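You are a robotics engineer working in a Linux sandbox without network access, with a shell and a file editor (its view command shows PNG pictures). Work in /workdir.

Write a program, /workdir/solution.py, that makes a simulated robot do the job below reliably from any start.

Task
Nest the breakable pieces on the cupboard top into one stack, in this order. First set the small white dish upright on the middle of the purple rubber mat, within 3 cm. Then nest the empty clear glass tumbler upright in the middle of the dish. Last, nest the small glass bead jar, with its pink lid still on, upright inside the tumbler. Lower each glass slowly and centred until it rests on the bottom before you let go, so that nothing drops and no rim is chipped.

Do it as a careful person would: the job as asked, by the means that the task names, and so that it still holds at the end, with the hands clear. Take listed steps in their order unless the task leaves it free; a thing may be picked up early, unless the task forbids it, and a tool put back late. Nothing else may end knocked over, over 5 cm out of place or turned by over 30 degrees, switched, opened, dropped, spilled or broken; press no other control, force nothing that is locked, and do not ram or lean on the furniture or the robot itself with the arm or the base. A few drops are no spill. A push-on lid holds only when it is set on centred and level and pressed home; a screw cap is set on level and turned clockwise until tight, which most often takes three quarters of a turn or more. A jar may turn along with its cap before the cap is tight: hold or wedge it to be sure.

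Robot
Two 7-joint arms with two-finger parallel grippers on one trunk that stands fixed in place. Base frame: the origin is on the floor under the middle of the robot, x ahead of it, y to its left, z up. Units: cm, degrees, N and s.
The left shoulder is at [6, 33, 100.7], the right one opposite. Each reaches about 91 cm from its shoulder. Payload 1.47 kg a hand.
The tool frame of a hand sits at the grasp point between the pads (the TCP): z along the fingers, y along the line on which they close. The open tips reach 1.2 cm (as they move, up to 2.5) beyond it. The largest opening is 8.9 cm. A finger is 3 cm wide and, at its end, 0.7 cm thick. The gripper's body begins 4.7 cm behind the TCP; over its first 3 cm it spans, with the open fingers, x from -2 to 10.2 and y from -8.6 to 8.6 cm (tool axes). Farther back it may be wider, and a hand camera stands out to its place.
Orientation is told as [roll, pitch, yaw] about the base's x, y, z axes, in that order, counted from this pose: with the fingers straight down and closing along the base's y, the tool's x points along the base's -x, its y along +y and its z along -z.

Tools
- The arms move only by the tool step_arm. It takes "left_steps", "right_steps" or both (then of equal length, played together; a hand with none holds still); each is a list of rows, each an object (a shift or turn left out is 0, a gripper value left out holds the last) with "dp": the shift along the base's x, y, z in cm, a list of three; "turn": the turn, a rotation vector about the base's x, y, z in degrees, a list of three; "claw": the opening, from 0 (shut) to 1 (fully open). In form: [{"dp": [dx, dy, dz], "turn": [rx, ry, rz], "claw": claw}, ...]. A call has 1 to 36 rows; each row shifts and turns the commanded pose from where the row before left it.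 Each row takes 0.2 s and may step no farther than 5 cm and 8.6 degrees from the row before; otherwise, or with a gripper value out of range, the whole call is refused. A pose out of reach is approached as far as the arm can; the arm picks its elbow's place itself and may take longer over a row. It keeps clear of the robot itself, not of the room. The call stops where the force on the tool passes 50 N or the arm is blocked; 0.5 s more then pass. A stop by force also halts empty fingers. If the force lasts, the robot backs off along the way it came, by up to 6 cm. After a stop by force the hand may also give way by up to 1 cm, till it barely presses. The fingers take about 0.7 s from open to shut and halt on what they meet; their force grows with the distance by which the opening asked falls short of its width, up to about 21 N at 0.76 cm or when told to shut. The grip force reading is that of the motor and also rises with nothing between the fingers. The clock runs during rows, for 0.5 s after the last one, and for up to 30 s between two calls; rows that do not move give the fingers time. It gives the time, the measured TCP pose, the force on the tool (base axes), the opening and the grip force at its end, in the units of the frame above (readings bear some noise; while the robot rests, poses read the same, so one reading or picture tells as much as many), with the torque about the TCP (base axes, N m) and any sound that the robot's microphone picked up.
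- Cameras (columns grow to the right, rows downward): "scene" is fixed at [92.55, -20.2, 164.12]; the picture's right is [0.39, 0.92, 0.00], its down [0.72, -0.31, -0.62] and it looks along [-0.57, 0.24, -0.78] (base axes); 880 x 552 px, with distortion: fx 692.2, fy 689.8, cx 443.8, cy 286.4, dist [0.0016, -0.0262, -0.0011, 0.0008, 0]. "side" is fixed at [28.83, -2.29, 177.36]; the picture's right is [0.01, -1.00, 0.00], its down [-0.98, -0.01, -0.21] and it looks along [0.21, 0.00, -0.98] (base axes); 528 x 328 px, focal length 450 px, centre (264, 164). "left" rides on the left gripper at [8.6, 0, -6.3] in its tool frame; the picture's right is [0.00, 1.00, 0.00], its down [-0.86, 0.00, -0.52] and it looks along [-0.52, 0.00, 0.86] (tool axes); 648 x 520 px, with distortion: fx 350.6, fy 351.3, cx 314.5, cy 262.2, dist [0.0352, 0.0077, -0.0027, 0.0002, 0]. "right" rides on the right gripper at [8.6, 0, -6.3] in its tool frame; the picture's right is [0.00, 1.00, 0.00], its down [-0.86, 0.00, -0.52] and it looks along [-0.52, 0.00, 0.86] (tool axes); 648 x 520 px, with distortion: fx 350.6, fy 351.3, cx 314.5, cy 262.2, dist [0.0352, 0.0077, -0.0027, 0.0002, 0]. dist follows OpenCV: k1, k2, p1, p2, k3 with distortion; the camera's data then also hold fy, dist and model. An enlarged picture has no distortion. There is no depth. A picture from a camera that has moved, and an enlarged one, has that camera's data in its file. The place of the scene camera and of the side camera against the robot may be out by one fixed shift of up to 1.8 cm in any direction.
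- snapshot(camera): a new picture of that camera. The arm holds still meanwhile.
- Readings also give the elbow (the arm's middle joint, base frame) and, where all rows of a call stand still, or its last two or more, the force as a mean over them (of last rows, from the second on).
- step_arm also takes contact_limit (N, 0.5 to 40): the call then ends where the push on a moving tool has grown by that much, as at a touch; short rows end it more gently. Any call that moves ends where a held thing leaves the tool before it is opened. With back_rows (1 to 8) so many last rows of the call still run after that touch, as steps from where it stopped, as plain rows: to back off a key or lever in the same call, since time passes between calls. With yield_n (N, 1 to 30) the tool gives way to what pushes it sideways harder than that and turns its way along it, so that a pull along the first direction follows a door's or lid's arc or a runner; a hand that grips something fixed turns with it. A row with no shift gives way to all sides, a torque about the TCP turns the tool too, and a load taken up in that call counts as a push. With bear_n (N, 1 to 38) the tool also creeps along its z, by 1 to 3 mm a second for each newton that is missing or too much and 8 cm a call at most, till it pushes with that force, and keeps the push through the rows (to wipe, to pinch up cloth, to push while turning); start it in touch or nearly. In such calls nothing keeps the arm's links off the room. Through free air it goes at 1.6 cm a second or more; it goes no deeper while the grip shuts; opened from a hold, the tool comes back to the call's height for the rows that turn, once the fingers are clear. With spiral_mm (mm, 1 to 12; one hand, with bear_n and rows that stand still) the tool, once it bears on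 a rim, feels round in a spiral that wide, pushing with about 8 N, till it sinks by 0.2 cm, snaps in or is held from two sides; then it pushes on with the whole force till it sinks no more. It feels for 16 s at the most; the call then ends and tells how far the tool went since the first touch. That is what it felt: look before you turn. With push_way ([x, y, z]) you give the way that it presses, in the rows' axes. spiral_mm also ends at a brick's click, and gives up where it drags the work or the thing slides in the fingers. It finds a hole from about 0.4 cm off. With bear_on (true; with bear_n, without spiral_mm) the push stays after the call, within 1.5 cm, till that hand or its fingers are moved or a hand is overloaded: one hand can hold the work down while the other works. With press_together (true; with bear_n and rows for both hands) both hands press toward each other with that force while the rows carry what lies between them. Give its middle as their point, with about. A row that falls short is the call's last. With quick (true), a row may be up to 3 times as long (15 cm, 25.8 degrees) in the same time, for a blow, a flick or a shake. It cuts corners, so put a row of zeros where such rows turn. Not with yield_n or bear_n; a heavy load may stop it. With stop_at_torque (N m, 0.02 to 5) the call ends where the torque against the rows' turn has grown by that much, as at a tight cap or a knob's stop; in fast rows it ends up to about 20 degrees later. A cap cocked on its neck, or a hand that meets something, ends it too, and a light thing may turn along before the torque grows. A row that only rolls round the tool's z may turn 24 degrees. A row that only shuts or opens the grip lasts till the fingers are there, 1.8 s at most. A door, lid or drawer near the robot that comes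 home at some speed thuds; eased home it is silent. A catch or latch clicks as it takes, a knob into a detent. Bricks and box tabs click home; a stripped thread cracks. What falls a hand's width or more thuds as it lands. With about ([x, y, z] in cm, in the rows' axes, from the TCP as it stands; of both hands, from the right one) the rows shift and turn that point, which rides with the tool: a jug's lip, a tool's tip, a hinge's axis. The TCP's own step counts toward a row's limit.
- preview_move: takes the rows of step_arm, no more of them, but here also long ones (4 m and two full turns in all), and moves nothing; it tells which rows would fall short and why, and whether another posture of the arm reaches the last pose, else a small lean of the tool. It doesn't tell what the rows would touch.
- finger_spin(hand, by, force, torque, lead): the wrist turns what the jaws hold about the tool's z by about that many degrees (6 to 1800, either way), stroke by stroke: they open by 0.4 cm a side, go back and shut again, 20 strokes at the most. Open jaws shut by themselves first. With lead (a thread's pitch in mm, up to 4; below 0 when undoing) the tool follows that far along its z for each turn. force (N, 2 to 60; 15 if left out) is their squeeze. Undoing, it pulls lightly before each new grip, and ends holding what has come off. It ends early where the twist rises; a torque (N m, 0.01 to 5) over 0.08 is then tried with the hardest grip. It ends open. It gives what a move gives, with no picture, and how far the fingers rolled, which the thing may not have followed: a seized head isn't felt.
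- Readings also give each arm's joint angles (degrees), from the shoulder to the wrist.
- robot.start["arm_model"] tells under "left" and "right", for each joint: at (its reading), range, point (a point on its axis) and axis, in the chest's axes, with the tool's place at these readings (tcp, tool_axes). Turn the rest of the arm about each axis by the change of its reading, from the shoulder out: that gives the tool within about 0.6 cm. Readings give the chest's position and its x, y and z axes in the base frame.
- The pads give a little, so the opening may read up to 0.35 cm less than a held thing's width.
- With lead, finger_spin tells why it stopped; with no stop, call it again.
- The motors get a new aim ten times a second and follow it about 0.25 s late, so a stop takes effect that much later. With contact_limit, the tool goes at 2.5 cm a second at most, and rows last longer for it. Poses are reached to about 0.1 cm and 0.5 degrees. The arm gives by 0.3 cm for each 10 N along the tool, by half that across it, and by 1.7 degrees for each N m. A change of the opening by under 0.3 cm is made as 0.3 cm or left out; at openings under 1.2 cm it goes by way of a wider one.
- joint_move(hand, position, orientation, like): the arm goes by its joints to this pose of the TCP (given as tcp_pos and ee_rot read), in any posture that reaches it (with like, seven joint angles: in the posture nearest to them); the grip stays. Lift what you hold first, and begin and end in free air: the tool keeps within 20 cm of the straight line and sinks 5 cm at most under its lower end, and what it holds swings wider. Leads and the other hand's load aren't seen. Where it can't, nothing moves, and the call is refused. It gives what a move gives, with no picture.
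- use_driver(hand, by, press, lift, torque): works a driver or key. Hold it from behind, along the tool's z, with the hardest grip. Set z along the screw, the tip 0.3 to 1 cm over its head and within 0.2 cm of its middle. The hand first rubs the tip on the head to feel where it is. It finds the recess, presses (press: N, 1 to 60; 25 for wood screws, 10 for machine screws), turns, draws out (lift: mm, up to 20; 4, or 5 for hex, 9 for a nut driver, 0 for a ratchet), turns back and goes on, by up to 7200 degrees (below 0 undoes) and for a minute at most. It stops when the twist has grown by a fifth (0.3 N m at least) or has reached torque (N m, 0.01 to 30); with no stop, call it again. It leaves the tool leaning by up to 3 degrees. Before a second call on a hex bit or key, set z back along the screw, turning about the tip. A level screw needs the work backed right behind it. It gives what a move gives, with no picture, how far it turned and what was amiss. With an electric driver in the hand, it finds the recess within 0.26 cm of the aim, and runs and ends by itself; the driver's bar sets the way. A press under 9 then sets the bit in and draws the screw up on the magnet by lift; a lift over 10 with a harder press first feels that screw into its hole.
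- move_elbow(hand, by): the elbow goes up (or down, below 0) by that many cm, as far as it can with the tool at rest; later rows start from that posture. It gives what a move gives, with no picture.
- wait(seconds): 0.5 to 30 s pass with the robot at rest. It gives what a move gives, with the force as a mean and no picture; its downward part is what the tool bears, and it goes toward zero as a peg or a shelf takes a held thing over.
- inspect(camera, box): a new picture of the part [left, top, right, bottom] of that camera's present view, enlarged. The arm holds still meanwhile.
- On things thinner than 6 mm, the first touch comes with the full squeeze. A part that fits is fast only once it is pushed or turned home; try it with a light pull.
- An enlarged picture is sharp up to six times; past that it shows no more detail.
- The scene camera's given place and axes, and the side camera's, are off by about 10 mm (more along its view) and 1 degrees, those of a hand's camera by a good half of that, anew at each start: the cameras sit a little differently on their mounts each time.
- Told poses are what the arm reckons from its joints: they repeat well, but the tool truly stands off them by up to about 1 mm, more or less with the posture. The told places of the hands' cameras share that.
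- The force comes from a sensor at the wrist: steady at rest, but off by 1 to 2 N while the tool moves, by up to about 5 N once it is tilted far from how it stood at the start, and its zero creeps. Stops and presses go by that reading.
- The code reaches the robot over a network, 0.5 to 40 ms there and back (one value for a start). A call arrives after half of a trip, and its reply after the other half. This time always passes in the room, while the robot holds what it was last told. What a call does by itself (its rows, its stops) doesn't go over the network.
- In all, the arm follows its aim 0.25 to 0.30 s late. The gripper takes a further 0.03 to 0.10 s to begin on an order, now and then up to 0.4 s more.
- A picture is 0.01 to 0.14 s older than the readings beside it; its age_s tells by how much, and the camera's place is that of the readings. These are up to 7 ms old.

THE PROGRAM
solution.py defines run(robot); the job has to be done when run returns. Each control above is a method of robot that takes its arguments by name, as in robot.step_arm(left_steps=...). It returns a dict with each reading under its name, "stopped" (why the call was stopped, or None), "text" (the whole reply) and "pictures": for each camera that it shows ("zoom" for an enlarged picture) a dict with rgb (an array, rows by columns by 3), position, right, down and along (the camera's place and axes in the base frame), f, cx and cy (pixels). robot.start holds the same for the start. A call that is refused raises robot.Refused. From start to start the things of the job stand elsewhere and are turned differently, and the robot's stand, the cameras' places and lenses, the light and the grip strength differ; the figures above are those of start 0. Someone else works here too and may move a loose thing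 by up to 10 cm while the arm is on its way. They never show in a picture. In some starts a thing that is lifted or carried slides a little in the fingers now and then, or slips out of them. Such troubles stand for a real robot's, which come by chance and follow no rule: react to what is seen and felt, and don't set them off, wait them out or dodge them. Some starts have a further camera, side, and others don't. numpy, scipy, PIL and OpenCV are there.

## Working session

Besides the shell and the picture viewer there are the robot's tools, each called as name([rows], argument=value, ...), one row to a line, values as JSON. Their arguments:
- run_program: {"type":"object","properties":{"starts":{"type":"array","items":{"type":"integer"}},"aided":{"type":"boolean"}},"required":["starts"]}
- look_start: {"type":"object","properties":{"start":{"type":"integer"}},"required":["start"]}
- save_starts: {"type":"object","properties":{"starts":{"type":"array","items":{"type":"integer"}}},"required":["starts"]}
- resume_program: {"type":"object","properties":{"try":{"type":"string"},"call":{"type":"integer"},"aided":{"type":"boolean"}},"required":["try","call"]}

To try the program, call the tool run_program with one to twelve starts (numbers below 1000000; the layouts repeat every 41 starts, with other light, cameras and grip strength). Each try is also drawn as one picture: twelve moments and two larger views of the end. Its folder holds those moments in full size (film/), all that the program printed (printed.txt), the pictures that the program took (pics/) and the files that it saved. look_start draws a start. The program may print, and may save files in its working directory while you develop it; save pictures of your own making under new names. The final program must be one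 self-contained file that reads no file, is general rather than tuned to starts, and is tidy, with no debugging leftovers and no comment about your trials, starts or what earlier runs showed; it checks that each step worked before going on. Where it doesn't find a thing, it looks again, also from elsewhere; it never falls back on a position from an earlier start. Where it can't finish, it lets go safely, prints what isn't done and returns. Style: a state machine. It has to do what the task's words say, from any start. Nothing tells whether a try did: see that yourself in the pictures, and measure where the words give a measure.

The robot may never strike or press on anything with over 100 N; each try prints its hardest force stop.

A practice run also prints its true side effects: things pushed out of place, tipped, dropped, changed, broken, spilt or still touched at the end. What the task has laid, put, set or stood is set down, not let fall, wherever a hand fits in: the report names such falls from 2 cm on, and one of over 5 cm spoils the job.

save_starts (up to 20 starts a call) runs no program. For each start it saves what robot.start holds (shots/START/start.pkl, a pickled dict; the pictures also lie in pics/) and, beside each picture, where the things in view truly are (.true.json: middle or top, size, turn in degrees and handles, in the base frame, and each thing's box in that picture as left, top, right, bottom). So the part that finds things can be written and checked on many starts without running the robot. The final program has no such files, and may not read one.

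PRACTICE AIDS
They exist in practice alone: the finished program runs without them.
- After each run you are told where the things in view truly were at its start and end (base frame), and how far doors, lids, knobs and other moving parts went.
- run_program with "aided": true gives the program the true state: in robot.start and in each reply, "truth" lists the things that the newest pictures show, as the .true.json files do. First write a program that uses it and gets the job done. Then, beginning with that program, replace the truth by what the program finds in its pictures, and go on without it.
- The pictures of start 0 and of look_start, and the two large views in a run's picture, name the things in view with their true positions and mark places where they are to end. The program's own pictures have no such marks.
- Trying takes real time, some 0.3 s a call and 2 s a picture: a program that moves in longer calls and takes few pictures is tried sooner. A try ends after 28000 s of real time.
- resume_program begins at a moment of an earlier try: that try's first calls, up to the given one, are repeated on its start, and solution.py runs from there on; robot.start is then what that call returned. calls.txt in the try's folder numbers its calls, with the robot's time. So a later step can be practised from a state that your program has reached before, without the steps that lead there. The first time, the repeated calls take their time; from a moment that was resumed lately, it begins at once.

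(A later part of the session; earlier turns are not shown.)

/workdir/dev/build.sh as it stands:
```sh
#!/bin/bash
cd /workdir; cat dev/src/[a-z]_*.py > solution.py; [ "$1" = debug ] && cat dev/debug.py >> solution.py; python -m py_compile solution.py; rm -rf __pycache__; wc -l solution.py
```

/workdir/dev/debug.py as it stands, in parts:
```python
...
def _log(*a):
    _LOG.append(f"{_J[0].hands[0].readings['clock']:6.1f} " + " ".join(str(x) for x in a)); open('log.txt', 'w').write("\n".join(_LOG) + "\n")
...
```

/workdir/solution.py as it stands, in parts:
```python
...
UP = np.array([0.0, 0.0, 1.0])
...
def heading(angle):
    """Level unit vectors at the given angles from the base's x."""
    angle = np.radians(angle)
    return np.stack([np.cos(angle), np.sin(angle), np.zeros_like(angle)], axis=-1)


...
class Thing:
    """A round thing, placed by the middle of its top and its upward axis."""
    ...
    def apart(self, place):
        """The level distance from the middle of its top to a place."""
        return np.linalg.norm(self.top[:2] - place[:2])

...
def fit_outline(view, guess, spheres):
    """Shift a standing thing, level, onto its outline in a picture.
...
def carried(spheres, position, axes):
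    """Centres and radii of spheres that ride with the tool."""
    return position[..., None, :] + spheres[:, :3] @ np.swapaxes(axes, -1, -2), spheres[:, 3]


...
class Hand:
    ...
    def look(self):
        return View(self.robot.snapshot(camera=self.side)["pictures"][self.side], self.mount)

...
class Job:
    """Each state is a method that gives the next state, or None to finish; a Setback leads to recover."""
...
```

```bash
cd /workdir/runs/037_start3003; cat printed.txt; ls pics | grep png | head -40; sed -n 1,75p calls.txt | cut -c1-170
```

```text
Setback in grip: the fingers closed to 0.0 cm, not on the dish
Done: dish, tumbler and jar are nested on the mat.
000_left.png
000_right.png
000_scene.png
000_side.png
007_left.png
011_left.png
014_left.png
023_right.png
027_right.png
030_right.png
034_right.png
044_right.png
047_right.png
058_right.png
068_right.png
071_right.png
076_right.png
079_right.png
083_right.png
100_right.png
109_left.png
112_left.png
116_left.png
120_left.png
126_left.png
142_left.png
151_left.png
154_left.png
158_left.png
161_left.png
167_left.png
184_left.png
1 4.3 s joint_move
2 7.8 s joint_move
3 9.6 s joint_move
4 9.7 s preview_move
5 11.5 s step_arm
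6 11.5 s snapshot
7 11.7 s preview_move
8 14.9 s step_arm
9 14.9 s snapshot
10 15.1 s preview_move
11 19.9 s step_arm
12 19.9 s snapshot
13 21.7 s preview_move
14 24.5 s step_arm
15 26.1 s joint_move
16 28.0 s joint_move
17 28.1 s preview_move
18 29.7 s step_arm
19 29.7 s snapshot
20 29.9 s preview_move
21 33.1 s step_arm
22 33.1 s snapshot
23 33.3 s preview_move
24 38.0 s step_arm
25 38.1 s snapshot
26 40.5 s preview_move
27 44.0 s step_arm
28 44.1 s snapshot
29 44.8 s preview_move
30 48.0 s step_arm
31 49.5 s joint_move
32 51.4 s joint_move
33 53.0 s step_arm
34 53.1 s preview_move
35 56.3 s step_arm
36 56.3 s snapshot
37 59.4 s step_arm
38 59.5 s snapshot
39 63.1 s step_arm
40 64.2 s wait
41 66.4 s step_arm
42 68.4 s step_arm
43 71.9 s step_arm
44 73.5 s step_arm
45 73.7 s preview_move
46 76.1 s step_arm
47 76.1 s snapshot
48 76.3 s preview_move
49 78.7 s step_arm
50 80.5 s joint_move
51 83.0 s joint_move
52 84.5 s step_arm
53 84.6 s preview_move
54 88.0 s step_arm
55 88.0 s snapshot
56 91.2 s step_arm
57 91.2 s snapshot
58 94.9 s step_arm
59 96.0 s wait
60 98.2 s step_arm
61 98.2 s snapshot
62 100.6 s step_arm
63 101.7 s wait
64 101.8 s snapshot
65 102.0 s preview_move
66 107.2 s step_arm
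67 107.2 s snapshot
68 108.5 s step_arm
69 109.6 s wait
70 113.6 s step_arm
71 117.0 s step_arm
72 118.3 s step_arm
73 119.5 s wait
74 120.8 s step_arm
75 122.0 s wait
```

View /workdir/runs/037_start3003/film.png

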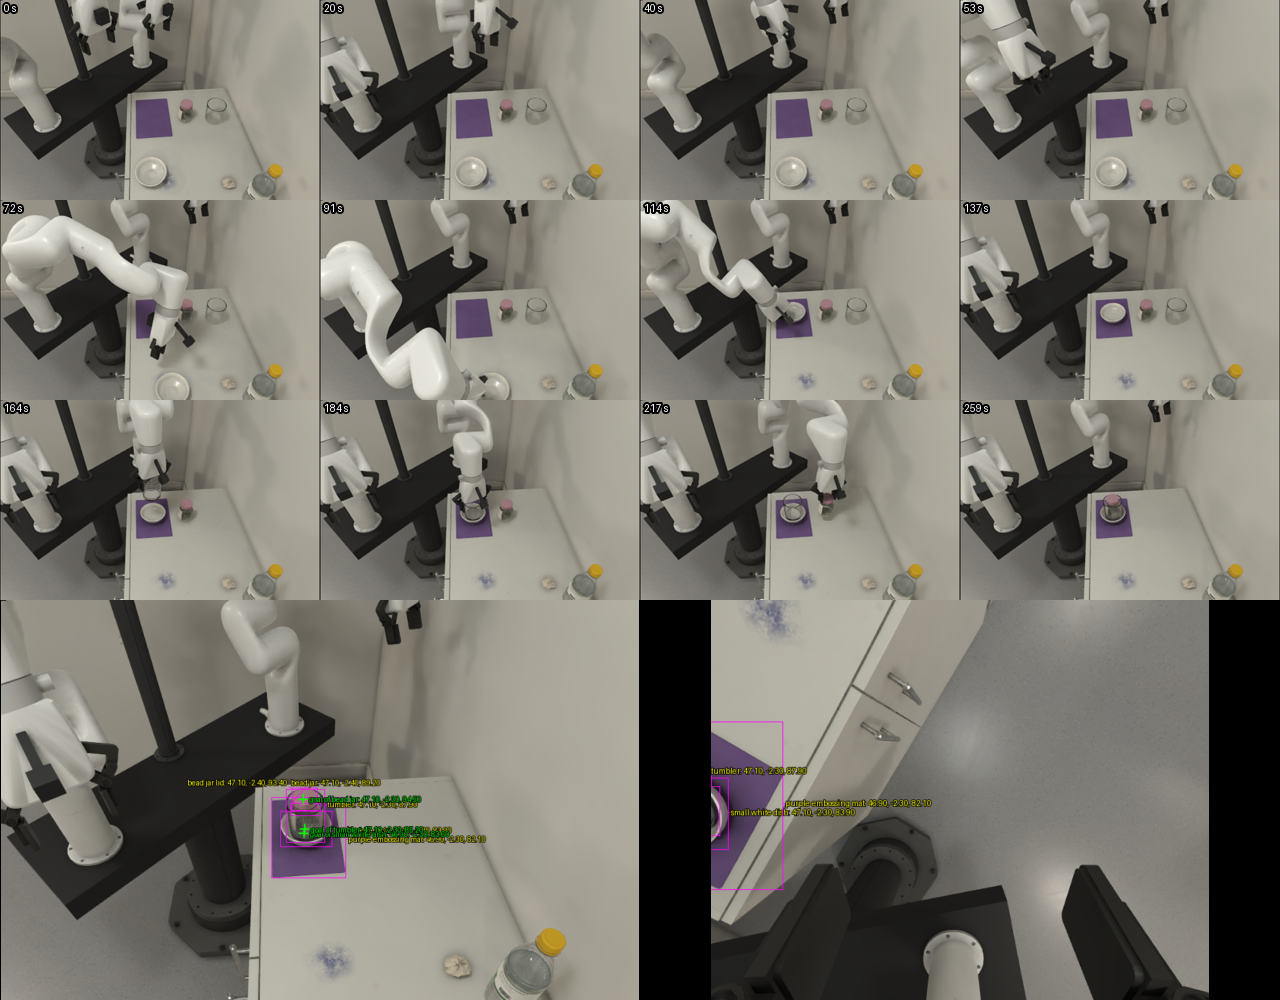

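```bash
cd /workdir/runs/037_start3003; python -c "
from PIL import Image
ims=[Image.open(f'pics/{n}_right.png') for n in ('044','047','058')]
W=sum(i.width for i in ims); m=Image.new('RGB',(W,ims[0].height)); x=0
for i in ims: m.paste(i,(x,0)); x+=i.width
m.resize((W*3//4,ims[0].height*3//4)).save('/workdir/dev/m3003.png')"
```

```text
(no output)
```

View /workdir/dev/m3003.png

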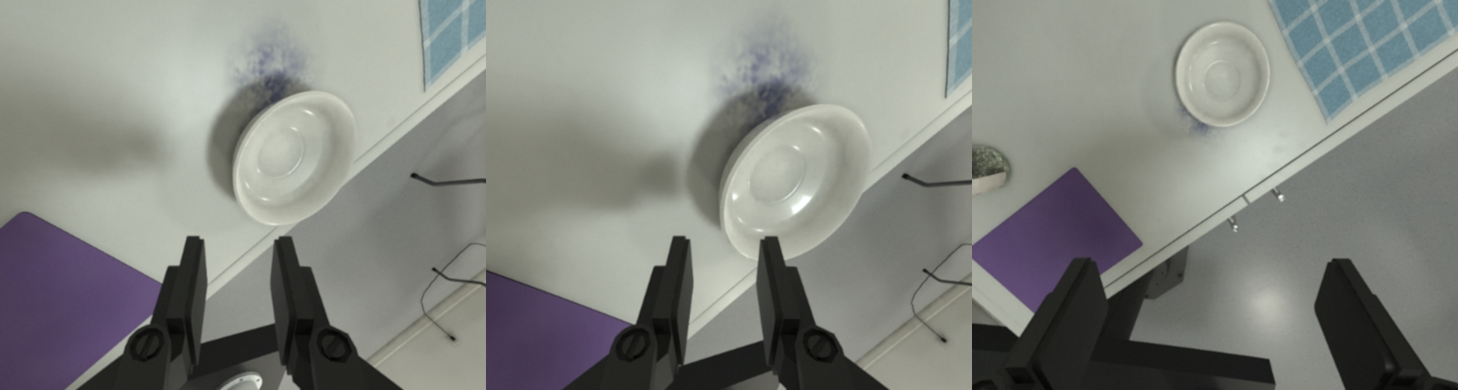

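```bash
cd /workdir/runs; for f in 0[1-3]*/printed.txt; do grep -H -v "^Done" $f; done | grep -E "Setback|does not show|slid|out of place" | grep -v -E "^02[89]" | sed 's/printed.txt://' | cut -c1-170 | tail -90
```

```text
013_start32/Setback in lower: the tumbler came to rest 0.6 cm too high
013_start32/Setback in lower: the tumbler came to rest 0.6 cm too high
013_start32/Setback in lower: the tumbler came to rest 0.6 cm too high
013_start32/Setback in lower: the tumbler came to rest 0.6 cm too high
013_start32/Setback in lower: the tumbler came to rest 0.6 cm too high
013_start32/Setback in lower: the tumbler came to rest 0.6 cm too high
013_start32/Setback in lower: the tumbler came to rest 0.6 cm too high
013_start32/Setback in lower: the tumbler came to rest 0.6 cm too high
014_start0/Setback in lower: the tumbler did not come to rest
014_start32/Setback in lower: nothing bears the tumbler
014_start32/Setback in lower: nothing bears the tumbler
014_start32/Setback in lower: nothing bears the tumbler
014_start32/Setback in lower: nothing bears the tumbler
017_start62/The dish does not show where it was; planning anew.
017_start78/Setback in grip: the dish does not lie between the fingers as it should
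017_start78/Setback in grip: the dish does not lie between the fingers as it should
017_start78/The dish has slid in the fingers.
018_start101/The dish does not show where it was; planning anew.
018_start102/The tumbler has slid in the fingers.
018_start102/Setback in lower: nothing bears the tumbler
018_start102/Setback in lower: nothing bears the tumbler
018_start102/The tumbler does not show where it was; planning anew.
018_start94/The dish does not show where it was; planning anew.
018_start94/The dish does not show where it was; planning anew.
018_start94/The jar does not show where it was; planning anew.
018_start94/The jar does not show where it was; planning anew.
024_start1002/The dish does not show where it was; planning anew.
024_start1053/The tumbler does not show where it was; planning anew.
024_start1077/The dish does not show where it was; planning anew.
024_start94/The dish does not show where it was; planning anew.
025_start1056/The dish does not show where it was; planning anew.
025_start1061/Setback in grip: the fingers closed to 0.0 cm, not on the dish
025_start1063/Setback in survey: not found: dish
025_start1063/Setback in survey: not found: dish
025_start1063/Setback in survey: not found: dish
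025_start1063/Setback in survey: not found: dish
025_start1063/Setback in survey: not found: dish
025_start1063/Setback in survey: not found: dish
025_start1063/Setback in survey: not found: dish
025_start1063/Setback in survey: not found: dish
025_start1063/Setback in survey: not found: dish
025_start1063/Setback in survey: not found: dish
025_start1063/Setback in survey: not found: dish
025_start1063/Setback in survey: not found: dish
025_start23/Setback in grip: the fingers closed to 0.0 cm, not on the dish
026_start1034/The dish does not show where it was; planning anew.
027_start1031/Setback in lower: the dish came to rest 0.5 cm too high
027_start1031/Setback in lower: the dish came to rest 0.5 cm too high
027_start1031/The jar has slid in the fingers.
027_start1031/Setback in lower: the jar came to rest 1.4 cm too high
027_start1031/Setback in lower: the jar came to rest 1.1 cm too high
027_start1033/The dish does not show where it was; planning anew.
027_start1033/Setback in lower: the tumbler came to rest 0.9 cm too high
027_start1033/Setback in lower: the tumbler came to rest 0.9 cm too high
027_start1033/The jar has slid in the fingers.
027_start1036/The tumbler does not show where it was; planning anew.
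027_start1036/The tumbler has slid in the fingers.
027_start1036/The jar has slid in the fingers.
027_start1038/The dish has slid in the fingers.
027_start1038/The tumbler has slid in the fingers.
027_start1038/The jar has slid in the fingers.
027_start1039/The dish has slid in the fingers.
027_start1039/The tumbler does not show where it was; planning anew.
027_start1039/The tumbler has slid in the fingers.
027_start1039/The jar has slid in the fingers.
027_start1040/The dish has slid in the fingers.
027_start1040/The tumbler has slid in the fingers.
027_start1040/The jar has slid in the fingers.
027_start1041/The dish has slid in the fingers.
027_start1041/The tumbler has slid in the fingers.
027_start1041/The jar has slid in the fingers.
027_start1042/The dish has slid in the fingers.
027_start1042/The jar has slid in the fingers.
030_start2003/The dish does not show where it was; planning anew.
030_start2004/The dish does not show where it was; planning anew.
031_start2023/The dish does not show where it was; planning anew.
032_start2030/The dish does not show where it was; planning anew.
032_start2035/The dish does not show where it was; planning anew.
033_start123456/The tumbler does not show where it was; planning anew.
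033_start2038/The dish does not show where it was; planning anew.
033_start250001/The dish does not show where it was; planning anew.
033_start654321/The tumbler does not show where it was; planning anew.
033_start654321/Setback in carry: no clear way for the left hand
033_start654321/Setback in carry: no clear way for the left hand
033_start654321/Setback in carry: no clear way for the left hand
033_start654321/Setback in carry: no clear way for the left hand
033_start654321/Setback in carry: no clear way for the left hand
037_start3003/Setback in grip: the fingers closed to 0.0 cm, not on the dish
037_start3006/The dish does not show where it was; planning anew.
037_start3010/The dish does not show where it was; planning anew.
```

```bash
cd /workdir; cat dev/debug.py; cp solution.py dev/final_v2.py
```

```text
# ======================= practice logging (not part of the final program)
import pickle as _pk, time as _tm
np.set_printoptions(precision=2, suppress=True, linewidth=200)
Thing.tilt = property(lambda t: np.degrees(np.arccos(np.clip(t.axis[2], -1.0, 1.0))))
_MAXCALLS = 480; _LOG = []; _SHOTS = []; _T = {}; _J = []
def _log(*a):
    _LOG.append(f"{_J[0].hands[0].readings['clock']:6.1f} " + " ".join(str(x) for x in a)); open('log.txt', 'w').write("\n".join(_LOG) + "\n")
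_N = {'small white dish': DISH, 'tumbler': TUMBLER, 'bead jar': JAR}
def _truth(reply):
    for t in reply.get('truth') or []:
        old = _T.get(t['name']); _T[t['name']] = t
def _tt(kind):
    t = next((v for k, v in _T.items() if _N.get(k) is kind), None)
    if t is None: return None
    return np.array(t['centre']) + UP * (kind.height - t['size'][2] / 2), t['tilt'], t['foot_top_z'][0]
class _Robot:
    def __init__(s, r): s.r = r; s.start = r.start; s.Refused = r.Refused; s.n = 0; s.last = None
    def __getattr__(s, name):
        def f(**k):
            s.n += 1
            if s.n > _MAXCALLS: raise RuntimeError('too many calls')
            rep = getattr(s.r, name)(**k); _truth(rep)
            if name == 'snapshot':
                h = next((h for h in _J[0].hands if h.side == k['camera']), None)
                if h: _SHOTS.append(dict(n=s.n, state=_J[1], pic=rep['pictures'][h.side], truth=rep.get('truth'), pose=h.pose, opening=h.opening, side=h.side, mount=h.mount, load=h.load and (h.load.kind.name, h.load.top.copy(), h.load.axis.copy())))
            if rep.get('stopped') or 'sound' in rep.get('text', '') or 'heard' in rep.get('text', ''):
                _log('   #%d' % s.n, name, 'STOP', rep.get('stopped'), [l for l in rep['text'].split('\n') if ':' not in l or 'sound' in l or 'hear' in l])
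            h = _J[0].hand
            if h and h.load and rep.get(h.side + '_tcp_pos') and any(_N.get(t['name']) is h.load.kind for t in rep.get('truth') or []):
                t = next(v for k, v in _T.items() if _N.get(k) is h.load.kind)
                ax = Rotation.from_euler("xyz", rep[h.side + "_ee_rot"], degrees=True).as_matrix() @ TOOL_DOWN
                c = (np.array(t['centre']) - rep[h.side + '_tcp_pos']) @ ax
                if s.last is None or s.last[0] is not h.load.kind or np.linalg.norm(c - s.last[1]) > 0.25:
                    _log('   #%d TRUE in hand' % s.n, c, 'change', c * 0 if s.last is None or s.last[0] is not h.load.kind else c - s.last[1], 'down', -ax[2], 'tilt', t['tilt'], 'w', rep[h.side + '_width'], 'F', rep[h.side + '_force'], rep[h.side + '_ft_torque'])
                    s.last = (h.load.kind, c)
            if name == 'wait' and _J[1] in ('lower',):
                h = _J[0].hand; _log('      F', np.array(rep[h.side + '_force']), 'z', rep[h.side + '_tcp_pos'][2], 'left %.2f' % (rep[h.side + '_tcp_pos'][2] - _J[0].setting_pose()[0][2]), 'w', rep[h.side + '_width'], _tt(_J[0].kind))
            return rep
        return f
def _wrap(cls, name, after):
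    old = getattr(cls, name)
    def new(self, *a, **k):
        r = old(self, *a, **k); after(self, r, *a, **k); return r
    setattr(cls, name, new)
def _obs(room, seen, hand, view):
    _log('   #%d seen' % _J[2].n, *[f"{k.name} {room.things[k].top if _tt(k) is None else room.things[k].top - _tt(k)[0]} d{np.linalg.norm(view.position - room.things[k].top):.0f} |" for k in PIECES + (BOTTLE,) if k in seen])
_wrap(Room, 'observe', _obs)
def _ld(hand, r, *a):
    th = hand.load.moved(*hand.pose); t = _tt(th.kind)
    _log('   #%d load' % _J[2].n, r, 'top', th.top if t is None else th.top - t[0], 'tilt %.1f' % th.tilt, 'true tilt,foot', t and t[1:], 'foot %.2f' % th.foot[2], 'w', hand.opening)
_wrap(Hand, 'take', _ld); _wrap(Hand, 'regard_load', _ld)
def _fl(lk, r, view, shifts, turns):
    if len(r) < 100: _log('      match %d %.2f' % (len(r), r.max()), shifts[r.argmax()], len(lk.strips))
_wrap(Likeness, 'match', _fl)
def _state(name):
    old = getattr(Job, name)
    def new(self):
        _J[1] = name; h = self.hand
        _log(f'#{_J[2].n}', name, self.kind and self.kind.name, *([h.side, h.pose[0], 'az %.0f lean %.0f' % (bearing(h.pose[1][:, 2]), np.degrees(np.arccos(np.clip(-h.pose[1][2, 2], -1, 1)))), np.degrees(h.joints).round()] if h else []))
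        try: return old(self)
        except Exception as e:
            _log('   !!', repr(e)); raise
    new.__name__ = name
    setattr(Job, name, new)
for _n in 'orient calibrate survey choose reach approach look_again grip carry centre seek_base lower release verify recover retry finish'.split(): _state(_n)
def run(robot):
    r = _Robot(robot); job = Job(r); _J[:] = [job, None, r]; _truth(robot.start); t0 = _tm.time()
    try: job.run()
    finally:
        _log('end; real %.0f s' % (_tm.time() - t0), 'wall', job.room.wall, [h.mount for h in job.hands])
        _pk.dump([s for s in _SHOTS if s['state'] != 'calibrate'], open('shots.pkl', 'wb'))
```

```bash
cd /workdir; dev/build.sh debug; cat >> solution.py <<'EOF'
_oldgrip = Job.grip
def _grip(self):
    hand, thing = self.hand, self.room.things[self.kind]
    view, sp = hand.look(), carried(hand.blinds, *hand.pose)
    s = fit_outline(view, thing, sp)
    others = [fit_outline(view, Thing(thing.kind, thing.top + d * heading(a), UP), sp) for d in (2.0, 4.0, 7.0) for a in (0., 90., 180., 270.)]
    _log('LAST', thing.kind.name, 'support %.2f in_sight %.2f shift %.2f' % (s.support, s.in_sight, s.thing.apart(thing.top)), 'false', np.array([o.support for o in others]))
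    return _oldgrip(self)
_grip.__name__ = 'grip'
Job.grip = _grip
EOF
```

```text
1644 solution.py
```

run_program(starts=[1100,1101,1102,1103,1104,1105,1106,1107,1108,1109,1110,1111], aided=true)

```text
start 1100: the program ran to its end; ended at 254 s after 158 calls; force stops 0; side effects: none; picture: runs/038_start1100/film.png
truly, at the start (base frame, cm): small white dish middle [72.4, 13.8, 83.8], turned -9.0 degrees; purple embossing mat middle [41.1, 18.8, 82.1], turned -10.0 degrees; tumbler middle [42.2, 38.5, 86.6], turned 159.0 degrees; bead jar middle [68.9, 52.0, 86.6], turned -168.0 degrees; bead jar lid middle [68.9, 52.0, 90.9], turned -168.0 degrees
truly, at the end (base frame, cm): small white dish middle [41.1, 18.8, 83.9], turned -10.0 degrees; purple embossing mat middle [41.1, 18.8, 82.1], turned -10.0 degrees; tumbler middle [41.1, 18.8, 87.9], turned 159.0 degrees; bead jar middle [41.2, 18.8, 89.1], turned 162.0 degrees; bead jar lid middle [41.2, 18.7, 93.4], turned 162.0 degrees
truly, parts that move: left paper cupboard door turns from 0 (shut) to 108 (open) degrees: 0 at the start, 0 to 0 on the way, 0 at the end
Done: dish, tumbler and jar are nested on the mat.

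start 1101: the program ran to its end; ended at 232 s after 145 calls; force stops 0; side effects: none; picture: runs/038_start1101/film.png
truly, at the start (base frame, cm): small white dish middle [80.1, -7.1, 83.8], turned 57.0 degrees; purple embossing mat middle [59.1, 11.3, 82.1], turned -12.0 degrees; tumbler middle [73.0, 27.4, 86.6], turned 2.0 degrees; bead jar middle [84.6, 8.6, 86.6], turned -25.0 degrees
truly, at the end (base frame, cm): small white dish middle [59.0, 11.2, 83.9], turned 58.0 degrees; purple embossing mat middle [59.1, 11.3, 82.1], turned -12.0 degrees; tumbler middle [59.0, 11.2, 87.9], turned 2.0 degrees; bead jar middle [59.1, 11.2, 89.2], turned -25.0 degrees; bead jar lid middle [59.1, 11.2, 93.4], turned -25.0 degrees
truly, parts that move: left paper cupboard door turns from 0 (shut) to 108 (open) degrees: 0 at the start, 0 to 0 on the way, 0 at the end
Done: dish, tumbler and jar are nested on the mat.

start 1102: the program ran to its end; ended at 231 s after 145 calls; force stops 0; side effects: none; picture: runs/038_start1102/film.png
truly, at the start (base frame, cm): small white dish middle [62.4, -6.8, 83.8], turned -132.0 degrees; purple embossing mat middle [48.4, -1.6, 82.1], turned 134.0 degrees; tumbler middle [62.6, 20.3, 86.6], turned -179.0 degrees; bead jar middle [85.4, -5.6, 86.6], turned 41.0 degrees
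truly, at the end (base frame, cm): small white dish middle [48.3, -1.7, 83.9], turned -133.0 degrees; purple embossing mat middle [48.4, -1.6, 82.1], turned 134.0 degrees; tumbler middle [48.3, -1.7, 87.9], turned -179.0 degrees; bead jar middle [48.3, -1.7, 89.2], turned 41.0 degrees; bead jar lid middle [48.3, -1.7, 93.4], turned 41.0 degrees
Done: dish, tumbler and jar are nested on the mat.

start 1103: the program ran to its end; ended at 234 s after 144 calls; force stops 0; side effects: none; picture: runs/038_start1103/film.png
truly, at the start (base frame, cm): small white dish middle [73.8, -13.8, 83.8], turned -64.0 degrees; purple embossing mat middle [51.1, -4.0, 82.1], turned -150.0 degrees; tumbler middle [61.2, 9.8, 86.6], turned -137.0 degrees; bead jar middle [86.3, 0.5, 86.6], turned -173.0 degrees
truly, at the end (base frame, cm): small white dish middle [51.1, -4.0, 83.9], turned -63.0 degrees; purple embossing mat middle [51.1, -4.0, 82.1], turned -150.0 degrees; tumbler middle [51.1, -3.9, 87.9], turned -137.0 degrees; bead jar middle [51.2, -3.9, 89.2], turned -173.0 degrees; bead jar lid middle [51.2, -3.9, 93.4], turned -173.0 degrees
Done: dish, tumbler and jar are nested on the mat.

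start 1104: the program ran to its end; ended at 251 s after 160 calls; force stops 0; side effects: none; picture: runs/038_start1104/film.png
truly, at the start (base frame, cm): small white dish middle [79.2, -20.2, 83.8], turned -87.0 degrees; purple embossing mat middle [56.9, 8.5, 82.1], turned 134.0 degrees; tumbler middle [69.9, 2.9, 86.6], turned 140.0 degrees; bead jar middle [83.9, 4.7, 86.6], turned 129.0 degrees
truly, at the end (base frame, cm): small white dish middle [56.8, 8.6, 83.9], turned -58.0 degrees; purple embossing mat middle [56.9, 8.5, 82.1], turned 134.0 degrees; tumbler middle [56.8, 8.6, 87.9], turned 141.0 degrees; bead jar middle [56.7, 8.5, 89.2], turned 129.0 degrees; bead jar lid middle [56.7, 8.5, 93.4], turned 129.0 degrees
truly, parts that move: left paper cupboard door turns from 0 (shut) to 108 (open) degrees: 0 at the start, 0 to 0 on the way, 0 at the end
Done: dish, tumbler and jar are nested on the mat.

start 1105: the program ran to its end; ended at 241 s after 148 calls; force stops 0; side effects: none; picture: runs/038_start1105/film.png
truly, at the start (base frame, cm): small white dish middle [67.4, -9.1, 83.8], turned 78.0 degrees; purple embossing mat middle [46.2, -0.8, 82.1], turned -40.0 degrees; tumbler middle [73.6, 18.2, 86.6], turned -84.0 degrees; bead jar middle [80.6, 2.7, 86.6], turned -64.0 degrees
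truly, at the end (base frame, cm): small white dish middle [46.2, -0.9, 83.9], turned 78.0 degrees; purple embossing mat middle [46.2, -0.8, 82.1], turned -41.0 degrees; tumbler middle [46.2, -0.9, 87.9], turned -54.0 degrees; bead jar middle [46.1, -0.9, 89.1], turned -64.0 degrees; bead jar lid middle [46.1, -0.8, 93.4], turned -64.0 degrees
truly, parts that move: left paper cupboard door turns from 0 (shut) to 108 (open) degrees: 0 at the start, 0 to 0 on the way, 0 at the end
Done: dish, tumbler and jar are nested on the mat.

start 1106: the program ran to its end; ended at 269 s after 173 calls; force stops 0; side effects: none; picture: runs/038_start1106/film.png
truly, at the start (base frame, cm): small white dish middle [74.8, -4.4, 83.8], turned 88.0 degrees; purple embossing mat middle [44.5, 2.8, 82.1], turned 131.0 degrees; tumbler middle [69.7, 12.5, 86.6], turned 68.0 degrees; bead jar middle [87.9, 0.1, 86.6], turned -126.0 degrees
truly, at the end (base frame, cm): small white dish middle [44.6, 2.7, 83.9], turned 88.0 degrees; purple embossing mat middle [44.6, 2.8, 82.1], turned 131.0 degrees; tumbler middle [44.6, 2.7, 87.9], turned 41.0 degrees; bead jar middle [44.6, 2.7, 89.2], turned -137.0 degrees; bead jar lid middle [44.6, 2.7, 93.4], turned -137.0 degrees
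The tumbler does not show where it was; planning anew.
Done: dish, tumbler and jar are nested on the mat.

start 1107: the program ran to its end; ended at 221 s after 139 calls; force stops 0; side effects: none; picture: runs/038_start1107/film.png
truly, at the start (base frame, cm): small white dish middle [53.9, -21.5, 83.8], turned 75.0 degrees; purple embossing mat middle [48.1, -5.6, 82.1], turned -45.0 degrees; tumbler middle [58.4, 16.7, 86.6], turned 86.0 degrees; bead jar middle [73.7, 7.8, 86.6], turned -83.0 degrees; bead jar lid middle [73.7, 7.8, 90.9], turned -83.0 degrees
truly, at the end (base frame, cm): small white dish middle [48.1, -5.6, 83.9], turned 74.0 degrees; purple embossing mat middle [48.1, -5.6, 82.1], turned -45.0 degrees; tumbler middle [48.1, -5.6, 87.9], turned 85.0 degrees; bead jar middle [48.1, -5.5, 89.2], turned -83.0 degrees; bead jar lid middle [48.1, -5.5, 93.4], turned -83.0 degrees
truly, parts that move: left paper cupboard door turns from 0 (shut) to 108 (open) degrees: 0 at the start, 0 to 0 on the way, 0 at the end
Done: dish, tumbler and jar are nested on the mat.

start 1108: the program ran to its end; ended at 254 s after 167 calls; force stops 0; side effects: none; picture: runs/038_start1108/film.png
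truly, at the start (base frame, cm): small white dish middle [76.2, -6.8, 83.8], turned -30.0 degrees; purple embossing mat middle [47.9, 8.1, 82.1], turned -50.0 degrees; tumbler middle [67.8, 23.6, 86.6], turned -135.0 degrees; bead jar middle [86.1, 11.3, 86.6], turned -169.0 degrees
truly, at the end (base frame, cm): small white dish middle [47.7, 8.2, 83.9], turned -11.0 degrees; purple embossing mat middle [47.9, 8.1, 82.1], turned -50.0 degrees; tumbler middle [47.7, 8.2, 87.9], turned -133.0 degrees; bead jar middle [47.6, 8.1, 89.2], turned -169.0 degrees; bead jar lid middle [47.6, 8.1, 93.4], turned -169.0 degrees
The tumbler does not show where it was; planning anew.
Done: dish, tumbler and jar are nested on the mat.

start 1109: the program ran to its end; ended at 243 s after 149 calls; force stops 0; side effects: none; picture: runs/038_start1109/film.png
truly, at the start (base frame, cm): small white dish middle [69.1, -16.8, 83.8], turned -25.0 degrees; purple embossing mat middle [56.6, 3.1, 82.1], turned -111.0 degrees; tumbler middle [73.0, 24.6, 86.6], turned 33.0 degrees; bead jar middle [91.4, 13.2, 86.6], turned -33.0 degrees
truly, at the end (base frame, cm): small white dish middle [56.7, 3.3, 83.9], turned -24.0 degrees; purple embossing mat middle [56.6, 3.1, 82.1], turned -111.0 degrees; tumbler middle [56.7, 3.3, 87.9], turned 33.0 degrees; bead jar middle [56.7, 3.2, 89.2], turned -73.0 degrees
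truly, parts that move: left paper cupboard door turns from 0 (shut) to 108 (open) degrees: 0 at the start, 0 to 0 on the way, 0 at the end
Done: dish, tumbler and jar are nested on the mat.

start 1110: the program ran to its end; ended at 238 s after 151 calls; force stops 0; side effects: none; picture: runs/038_start1110/film.png
truly, at the start (base frame, cm): small white dish middle [72.8, -4.2, 83.8], turned -56.0 degrees; purple embossing mat middle [49.8, 9.9, 82.1], turned -63.0 degrees; tumbler middle [75.4, 13.4, 86.6], turned -93.0 degrees; bead jar middle [79.4, -20.1, 86.6], turned 63.0 degrees
truly, at the end (base frame, cm): small white dish middle [49.9, 9.9, 83.9], turned -56.0 degrees; purple embossing mat middle [49.8, 9.9, 82.1], turned -63.0 degrees; tumbler middle [49.9, 9.9, 87.9], turned -93.0 degrees; bead jar middle [49.9, 9.9, 89.2], turned 63.0 degrees; bead jar lid middle [50.0, 9.9, 93.4], turned 63.0 degrees
Done: dish, tumbler and jar are nested on the mat.

start 1111: the program ran to its end; ended at 243 s after 150 calls; force stops 0; side effects: none; picture: runs/038_start1111/film.png
truly, at the start (base frame, cm): small white dish middle [79.1, -20.1, 83.8], turned -23.0 degrees; purple embossing mat middle [52.5, 2.5, 82.1], turned 41.0 degrees; tumbler middle [81.5, 23.8, 86.6], turned -19.0 degrees; bead jar middle [67.1, -8.1, 86.6], turned 0.0 degrees
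truly, at the end (base frame, cm): small white dish middle [52.4, 2.5, 83.9], turned -21.0 degrees; purple embossing mat middle [52.5, 2.5, 82.1], turned 41.0 degrees; tumbler middle [52.4, 2.5, 87.9], turned -19.0 degrees; bead jar middle [52.4, 2.6, 89.2], turned -1.0 degrees; bead jar lid middle [52.4, 2.6, 93.4], turned -1.0 degrees
truly, parts that move: right paper cupboard door turns from 0 (shut) to 108 (open) degrees: 0 at the start, 0 to 0 on the way, 0 at the end; left paper cupboard door turns from 0 (shut) to 108 (open) degrees: 0 at the start, 0 to 0 on the way, 0 at the end
Done: dish, tumbler and jar are nested on the mat.
```

```bash
cd /workdir/runs; grep -h LAST 038*/log.txt | sort -k3,3 | cut -c1-170; for s in 1106 1108; do echo; grep -n -E "approach|reach|seen|choose" 038_start$s/log.txt | sed -n 8,30p | cut -c1-200; done
```

```text
  63.4 LAST dish support 0.53 in_sight 0.88 shift 0.10 false [0.15 0.55 0.19 0.15 0.08 0.18 0.14 0.14 0.   0.08 0.09 0.  ]
  63.6 LAST dish support 0.49 in_sight 0.69 shift 0.02 false [0.12 0.18 0.09 0.2  0.1  0.12 0.17 0.14 0.   0.   0.25 0.09]
  63.6 LAST dish support 0.65 in_sight 0.88 shift 0.15 false [0.09 0.64 0.16 0.15 0.07 0.23 0.14 0.   0.   0.12 0.08 0.  ]
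  63.8 LAST dish support 0.58 in_sight 0.88 shift 0.29 false [0.16 0.19 0.15 0.27 0.12 0.16 0.07 0.06 0.   0.11 0.   0.08]
  64.1 LAST dish support 0.55 in_sight 0.86 shift 0.08 false [0.16 0.21 0.18 0.26 0.08 0.18 0.14 0.18 0.   0.09 0.   0.  ]
  64.7 LAST dish support 0.71 in_sight 0.89 shift 0.05 false [0.19 0.16 0.15 0.15 0.14 0.   0.11 0.08 0.   0.16 0.14 0.  ]
  64.7 LAST dish support 0.74 in_sight 0.89 shift 0.02 false [0.24 0.22 0.23 0.19 0.12 0.08 0.09 0.15 0.1  0.07 0.09 0.  ]
  64.8 LAST dish support 0.49 in_sight 0.86 shift 0.32 false [0.19 0.1  0.2  0.25 0.14 0.2  0.12 0.06 0.   0.07 0.   0.  ]
  65.1 LAST dish support 0.65 in_sight 0.76 shift 0.17 false [0.34 0.18 0.16 0.14 0.14 0.18 0.1  0.   0.   0.   0.   0.15]
  66.1 LAST dish support 0.73 in_sight 0.89 shift 0.11 false [0.15 0.21 0.21 0.22 0.14 0.15 0.15 0.23 0.06 0.16 0.09 0.1 ]
  66.2 LAST dish support 0.68 in_sight 0.88 shift 0.08 false [0.14 0.19 0.14 0.15 0.08 0.21 0.11 0.09 0.09 0.   0.1  0.16]
  75.2 LAST dish support 0.40 in_sight 0.86 shift 0.10 false [0.23 0.17 0.22 0.22 0.17 0.08 0.18 0.14 0.09 0.09 0.12 0.12]
 169.3 LAST jar support 0.93 in_sight 1.00 shift 0.02 false [0.93 0.93 0.   0.93 0.   0.   0.   0.   0.   0.   0.   0.  ]
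 176.2 LAST jar support 1.00 in_sight 1.00 shift 0.04 false [1. 1. 1. 1. 0. 0. 0. 0. 0. 0. 0. 0.]
 177.4 LAST jar support 1.00 in_sight 1.00 shift 0.04 false [1. 1. 1. 1. 0. 0. 0. 0. 0. 0. 0. 0.]
 178.7 LAST jar support 1.00 in_sight 1.00 shift 0.01 false [1. 1. 1. 1. 0. 0. 0. 0. 0. 0. 0. 0.]
 178.7 LAST jar support 1.00 in_sight 1.00 shift 0.02 false [1. 1. 1. 1. 0. 0. 0. 0. 0. 0. 0. 0.]
 184.6 LAST jar support 0.96 in_sight 1.00 shift 0.05 false [0.17 0.96 0.96 0.95 0.   0.   0.   0.   0.   0.   0.   0.  ]
 186.8 LAST jar support 1.00 in_sight 1.00 shift 0.08 false [1. 1. 1. 1. 0. 0. 0. 0. 0. 0. 0. 0.]
 189.6 LAST jar support 0.96 in_sight 1.00 shift 0.02 false [0.96 0.96 0.96 0.96 0.   0.   0.   0.   0.   0.   0.   0.  ]
 193.8 LAST jar support 0.99 in_sight 1.00 shift 0.02 false [0.99 0.99 0.99 0.99 0.   0.   0.   0.   0.   0.   0.   0.  ]
 196.5 LAST jar support 1.00 in_sight 1.00 shift 0.03 false [1. 1. 1. 1. 0. 0. 0. 0. 0. 0. 0. 0.]
 199.6 LAST jar support 1.00 in_sight 1.00 shift 0.03 false [1. 1. 1. 1. 0. 0. 0. 0. 0. 0. 0. 0.]
 205.6 LAST jar support 1.00 in_sight 1.00 shift 0.05 false [0. 1. 1. 1. 0. 0. 0. 0. 0. 0. 0. 0.]
 112.6 LAST tumbler support 0.22 in_sight 0.46 shift 0.10 false [0.09 0.   0.   0.23 0.09 0.   0.   0.   0.   0.   0.   0.  ]
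 116.2 LAST tumbler support 0.33 in_sight 0.61 shift 0.07 false [0.2  0.11 0.   0.12 0.08 0.   0.   0.   0.09 0.   0.   0.  ]
 117.5 LAST tumbler support 0.52 in_sight 0.58 shift 0.02 false [0.17 0.12 0.53 0.11 0.   0.   0.   0.   0.   0.07 0.   0.  ]
 117.7 LAST tumbler support 0.32 in_sight 0.69 shift 0.08 false [0.14 0.1  0.   0.07 0.   0.   0.   0.   0.08 0.   0.   0.  ]
 118.7 LAST tumbler support 0.43 in_sight 0.59 shift 0.02 false [0.17 0.1  0.43 0.43 0.15 0.   0.   0.   0.   0.   0.   0.  ]
 119.1 LAST tumbler support 0.31 in_sight 0.57 shift 0.11 false [0.19 0.14 0.   0.14 0.14 0.   0.   0.   0.   0.   0.   0.  ]
 119.3 LAST tumbler support 0.56 in_sight 0.62 shift 0.05 false [0.1  0.55 0.16 0.17 0.   0.   0.   0.   0.   0.07 0.   0.  ]
 125.8 LAST tumbler support 0.47 in_sight 0.59 shift 0.04 false [0.14 0.15 0.12 0.12 0.   0.   0.   0.   0.   0.   0.   0.  ]
 126.4 LAST tumbler support 0.18 in_sight 0.38 shift 0.10 false [0.   0.   0.   0.18 0.   0.   0.   0.   0.   0.   0.   0.  ]
 136.2 LAST tumbler support 0.49 in_sight 0.66 shift 0.06 false [0.15 0.12 0.19 0.42 0.   0.   0.   0.   0.   0.   0.   0.  ]
 139.0 LAST tumbler support 0.28 in_sight 0.59 shift 0.09 false [0.16 0.16 0.   0.28 0.   0.   0.   0.   0.   0.   0.   0.  ]
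 141.9 LAST tumbler support 0.23 in_sight 0.35 shift 0.05 false [0.   0.23 0.   0.23 0.   0.   0.   0.   0.   0.   0.   0.  ]

13:  59.9    #41 seen dish [-0.02 -0.03  0.  ] d18 |
26:  75.5    #52 seen
34: 100.5    #66 seen dish [-0.01 -0.08  0.05] d39 | tumbler [-0.03 -0.21  0.  ] d46 |
35: 100.5 #66 choose dish left [ 40.83   0.62 115.65] az -39 lean 15 [ 40. -12.   3. 103.  -0.  74. -25.]
36: 100.5 #66 reach tumbler left [ 40.83   0.62 115.65] az -39 lean 15 [ 40. -12.   3. 103.  -0.  74. -25.]
37: 111.6 #73 approach tumbler left [67.94 12.56 98.74] az -10 lean 10 [17. 28.  2. 79. -3. 63. 10.]
38: 111.6    #74 seen dish [-0.07 -0.04  0.05] d38 | tumbler [-0.03 -0.09  0.  ] d17 |
39: 114.8    #76 seen tumbler [-0.03 -0.02  0.  ] d14 |
40: 116.9 #77 choose tumbler left [68.37 12.62 96.23] az -11 lean 10 [17. 30.  2. 80. -3. 61. 10.]
41: 116.9 #77 reach tumbler left [68.37 12.62 96.23] az -11 lean 10 [17. 30.  2. 80. -3. 61. 10.]
42: 129.4 #84 approach tumbler right [64.   14.42 96.83] az 30 lean 40 [ 40.  33.  -0.  88. -17.  20.  23.]
43: 129.4    #85 seen tumbler [-0.02 -0.02  0.  ] d16 |
44: 132.6    #87 seen tumbler [0.   0.02 0.  ] d12 |
57: 151.4    #100 seen
59: 157.1    #105 seen dish [ 0.07 -0.04  0.05] d22 |
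65: 162.3    #110 seen
73: 186.8    #124 seen dish [ 0.15 -0.17  0.05] d39 | tumbler [ 0.08 -0.08 -0.05] d33 |
74: 186.8 #124 choose tumbler right [ 39.75  -7.2  114.04] az 42 lean 30 [ 61. -35. -18. 130. -13.  54.  34.]
75: 186.8 #124 reach jar right [ 39.75  -7.2  114.04] az 42 lean 30 [ 61. -35. -18. 130. -13.  54.  34.]
76: 198.7 #131 approach jar right [78.76 -3.33 97.84] az 20 lean 60 [ 26.  39.  -7.  92. -10. -11.  13.]
77: 198.7    #132 seen jar [-0.03 -0.12  0.05] d20 |
78: 201.9    #134 seen jar [-0.05 -0.07  0.05] d16 |
91: 224.3    #147 seen dish [ 0.15 -0.08  0.05] d30 |

13:  61.5    #41 seen dish [-0.08 -0.23  0.  ] d16 |
26:  77.2    #52 seen
28:  80.8    #55 seen
34:  84.5    #58 seen
42: 110.0    #72 seen dish [-0.1  -0.12  0.05] d38 |
43: 110.0 #72 choose dish left [ 48.44  12.37 115.58] az -32 lean 15 [ 20. -12.   4. 103.   3.  74.  23.]
44: 110.0 #72 reach tumbler left [ 48.44  12.37 115.58] az -32 lean 15 [ 20. -12.   4. 103.   3.  74.  23.]
45: 119.5 #79 approach tumbler left [65.88 23.71 98.69] az -9 lean 10 [ 8. 18.  0. 93. -0. 59. -1.]
46: 119.5    #80 seen tumbler [-0.02 -0.08  0.  ] d15 |
47: 122.6    #82 seen tumbler [ 0.02 -0.09  0.  ] d15 |
48: 124.7 #83 choose tumbler left [66.5  23.72 96.23] az -9 lean 10 [ 8. 20.  0. 94. -0. 56. -1.]
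49: 124.7 #83 reach tumbler left [66.5  23.72 96.23] az -9 lean 10 [ 8. 20.  0. 94. -0. 56. -1.]
50: 135.1 #90 approach tumbler left [62.68 18.42 98.78] az -55 lean 0 [13. 22.  1. 85. -0. 73.  5.]
51: 135.1    #91 seen dish [ 0.   -0.2   0.05] d31 | tumbler [-0.05 -0.11  0.  ] d15 |
52: 138.3    #93 seen dish [ 0.01 -0.2   0.05] d28 | tumbler [-0.06 -0.13  0.  ] d11 |
65: 155.1    #106 seen dish [-0.08 -0.08  0.05] d16 |
74: 182.0    #122 seen dish [-0.06 -0.06  0.05] d38 | tumbler [-0.08 -0.04 -0.05] d31 |
75: 182.0 #122 choose tumbler left [ 48.43  12.44 115.7 ] az -31 lean 15 [ 19. -12.   5. 103.   3.  74.  23.]
76: 182.0 #122 reach jar left [ 48.43  12.44 115.7 ] az -31 lean 15 [ 19. -12.   5. 103.   3.  74.  23.]
77: 192.8 #129 approach jar left [78.07  8.38 99.43] az 20 lean 50 [ 20.  38.   9.  75. -61.  45.  82.]
78: 192.8    #130 seen jar [-0.03  0.01  0.05] d19 |
79: 195.9    #132 seen jar [-0.03  0.02  0.05] d15 |
92: 216.6    #145 seen
```

```bash
cd /workdir; dev/build.sh; md5sum solution.py dev/final_v2.py
```

```text
1571 solution.py
a205b294db6420ffa0ab4ad88b4fc34c  solution.py
a205b294db6420ffa0ab4ad88b4fc34c  dev/final_v2.py
```

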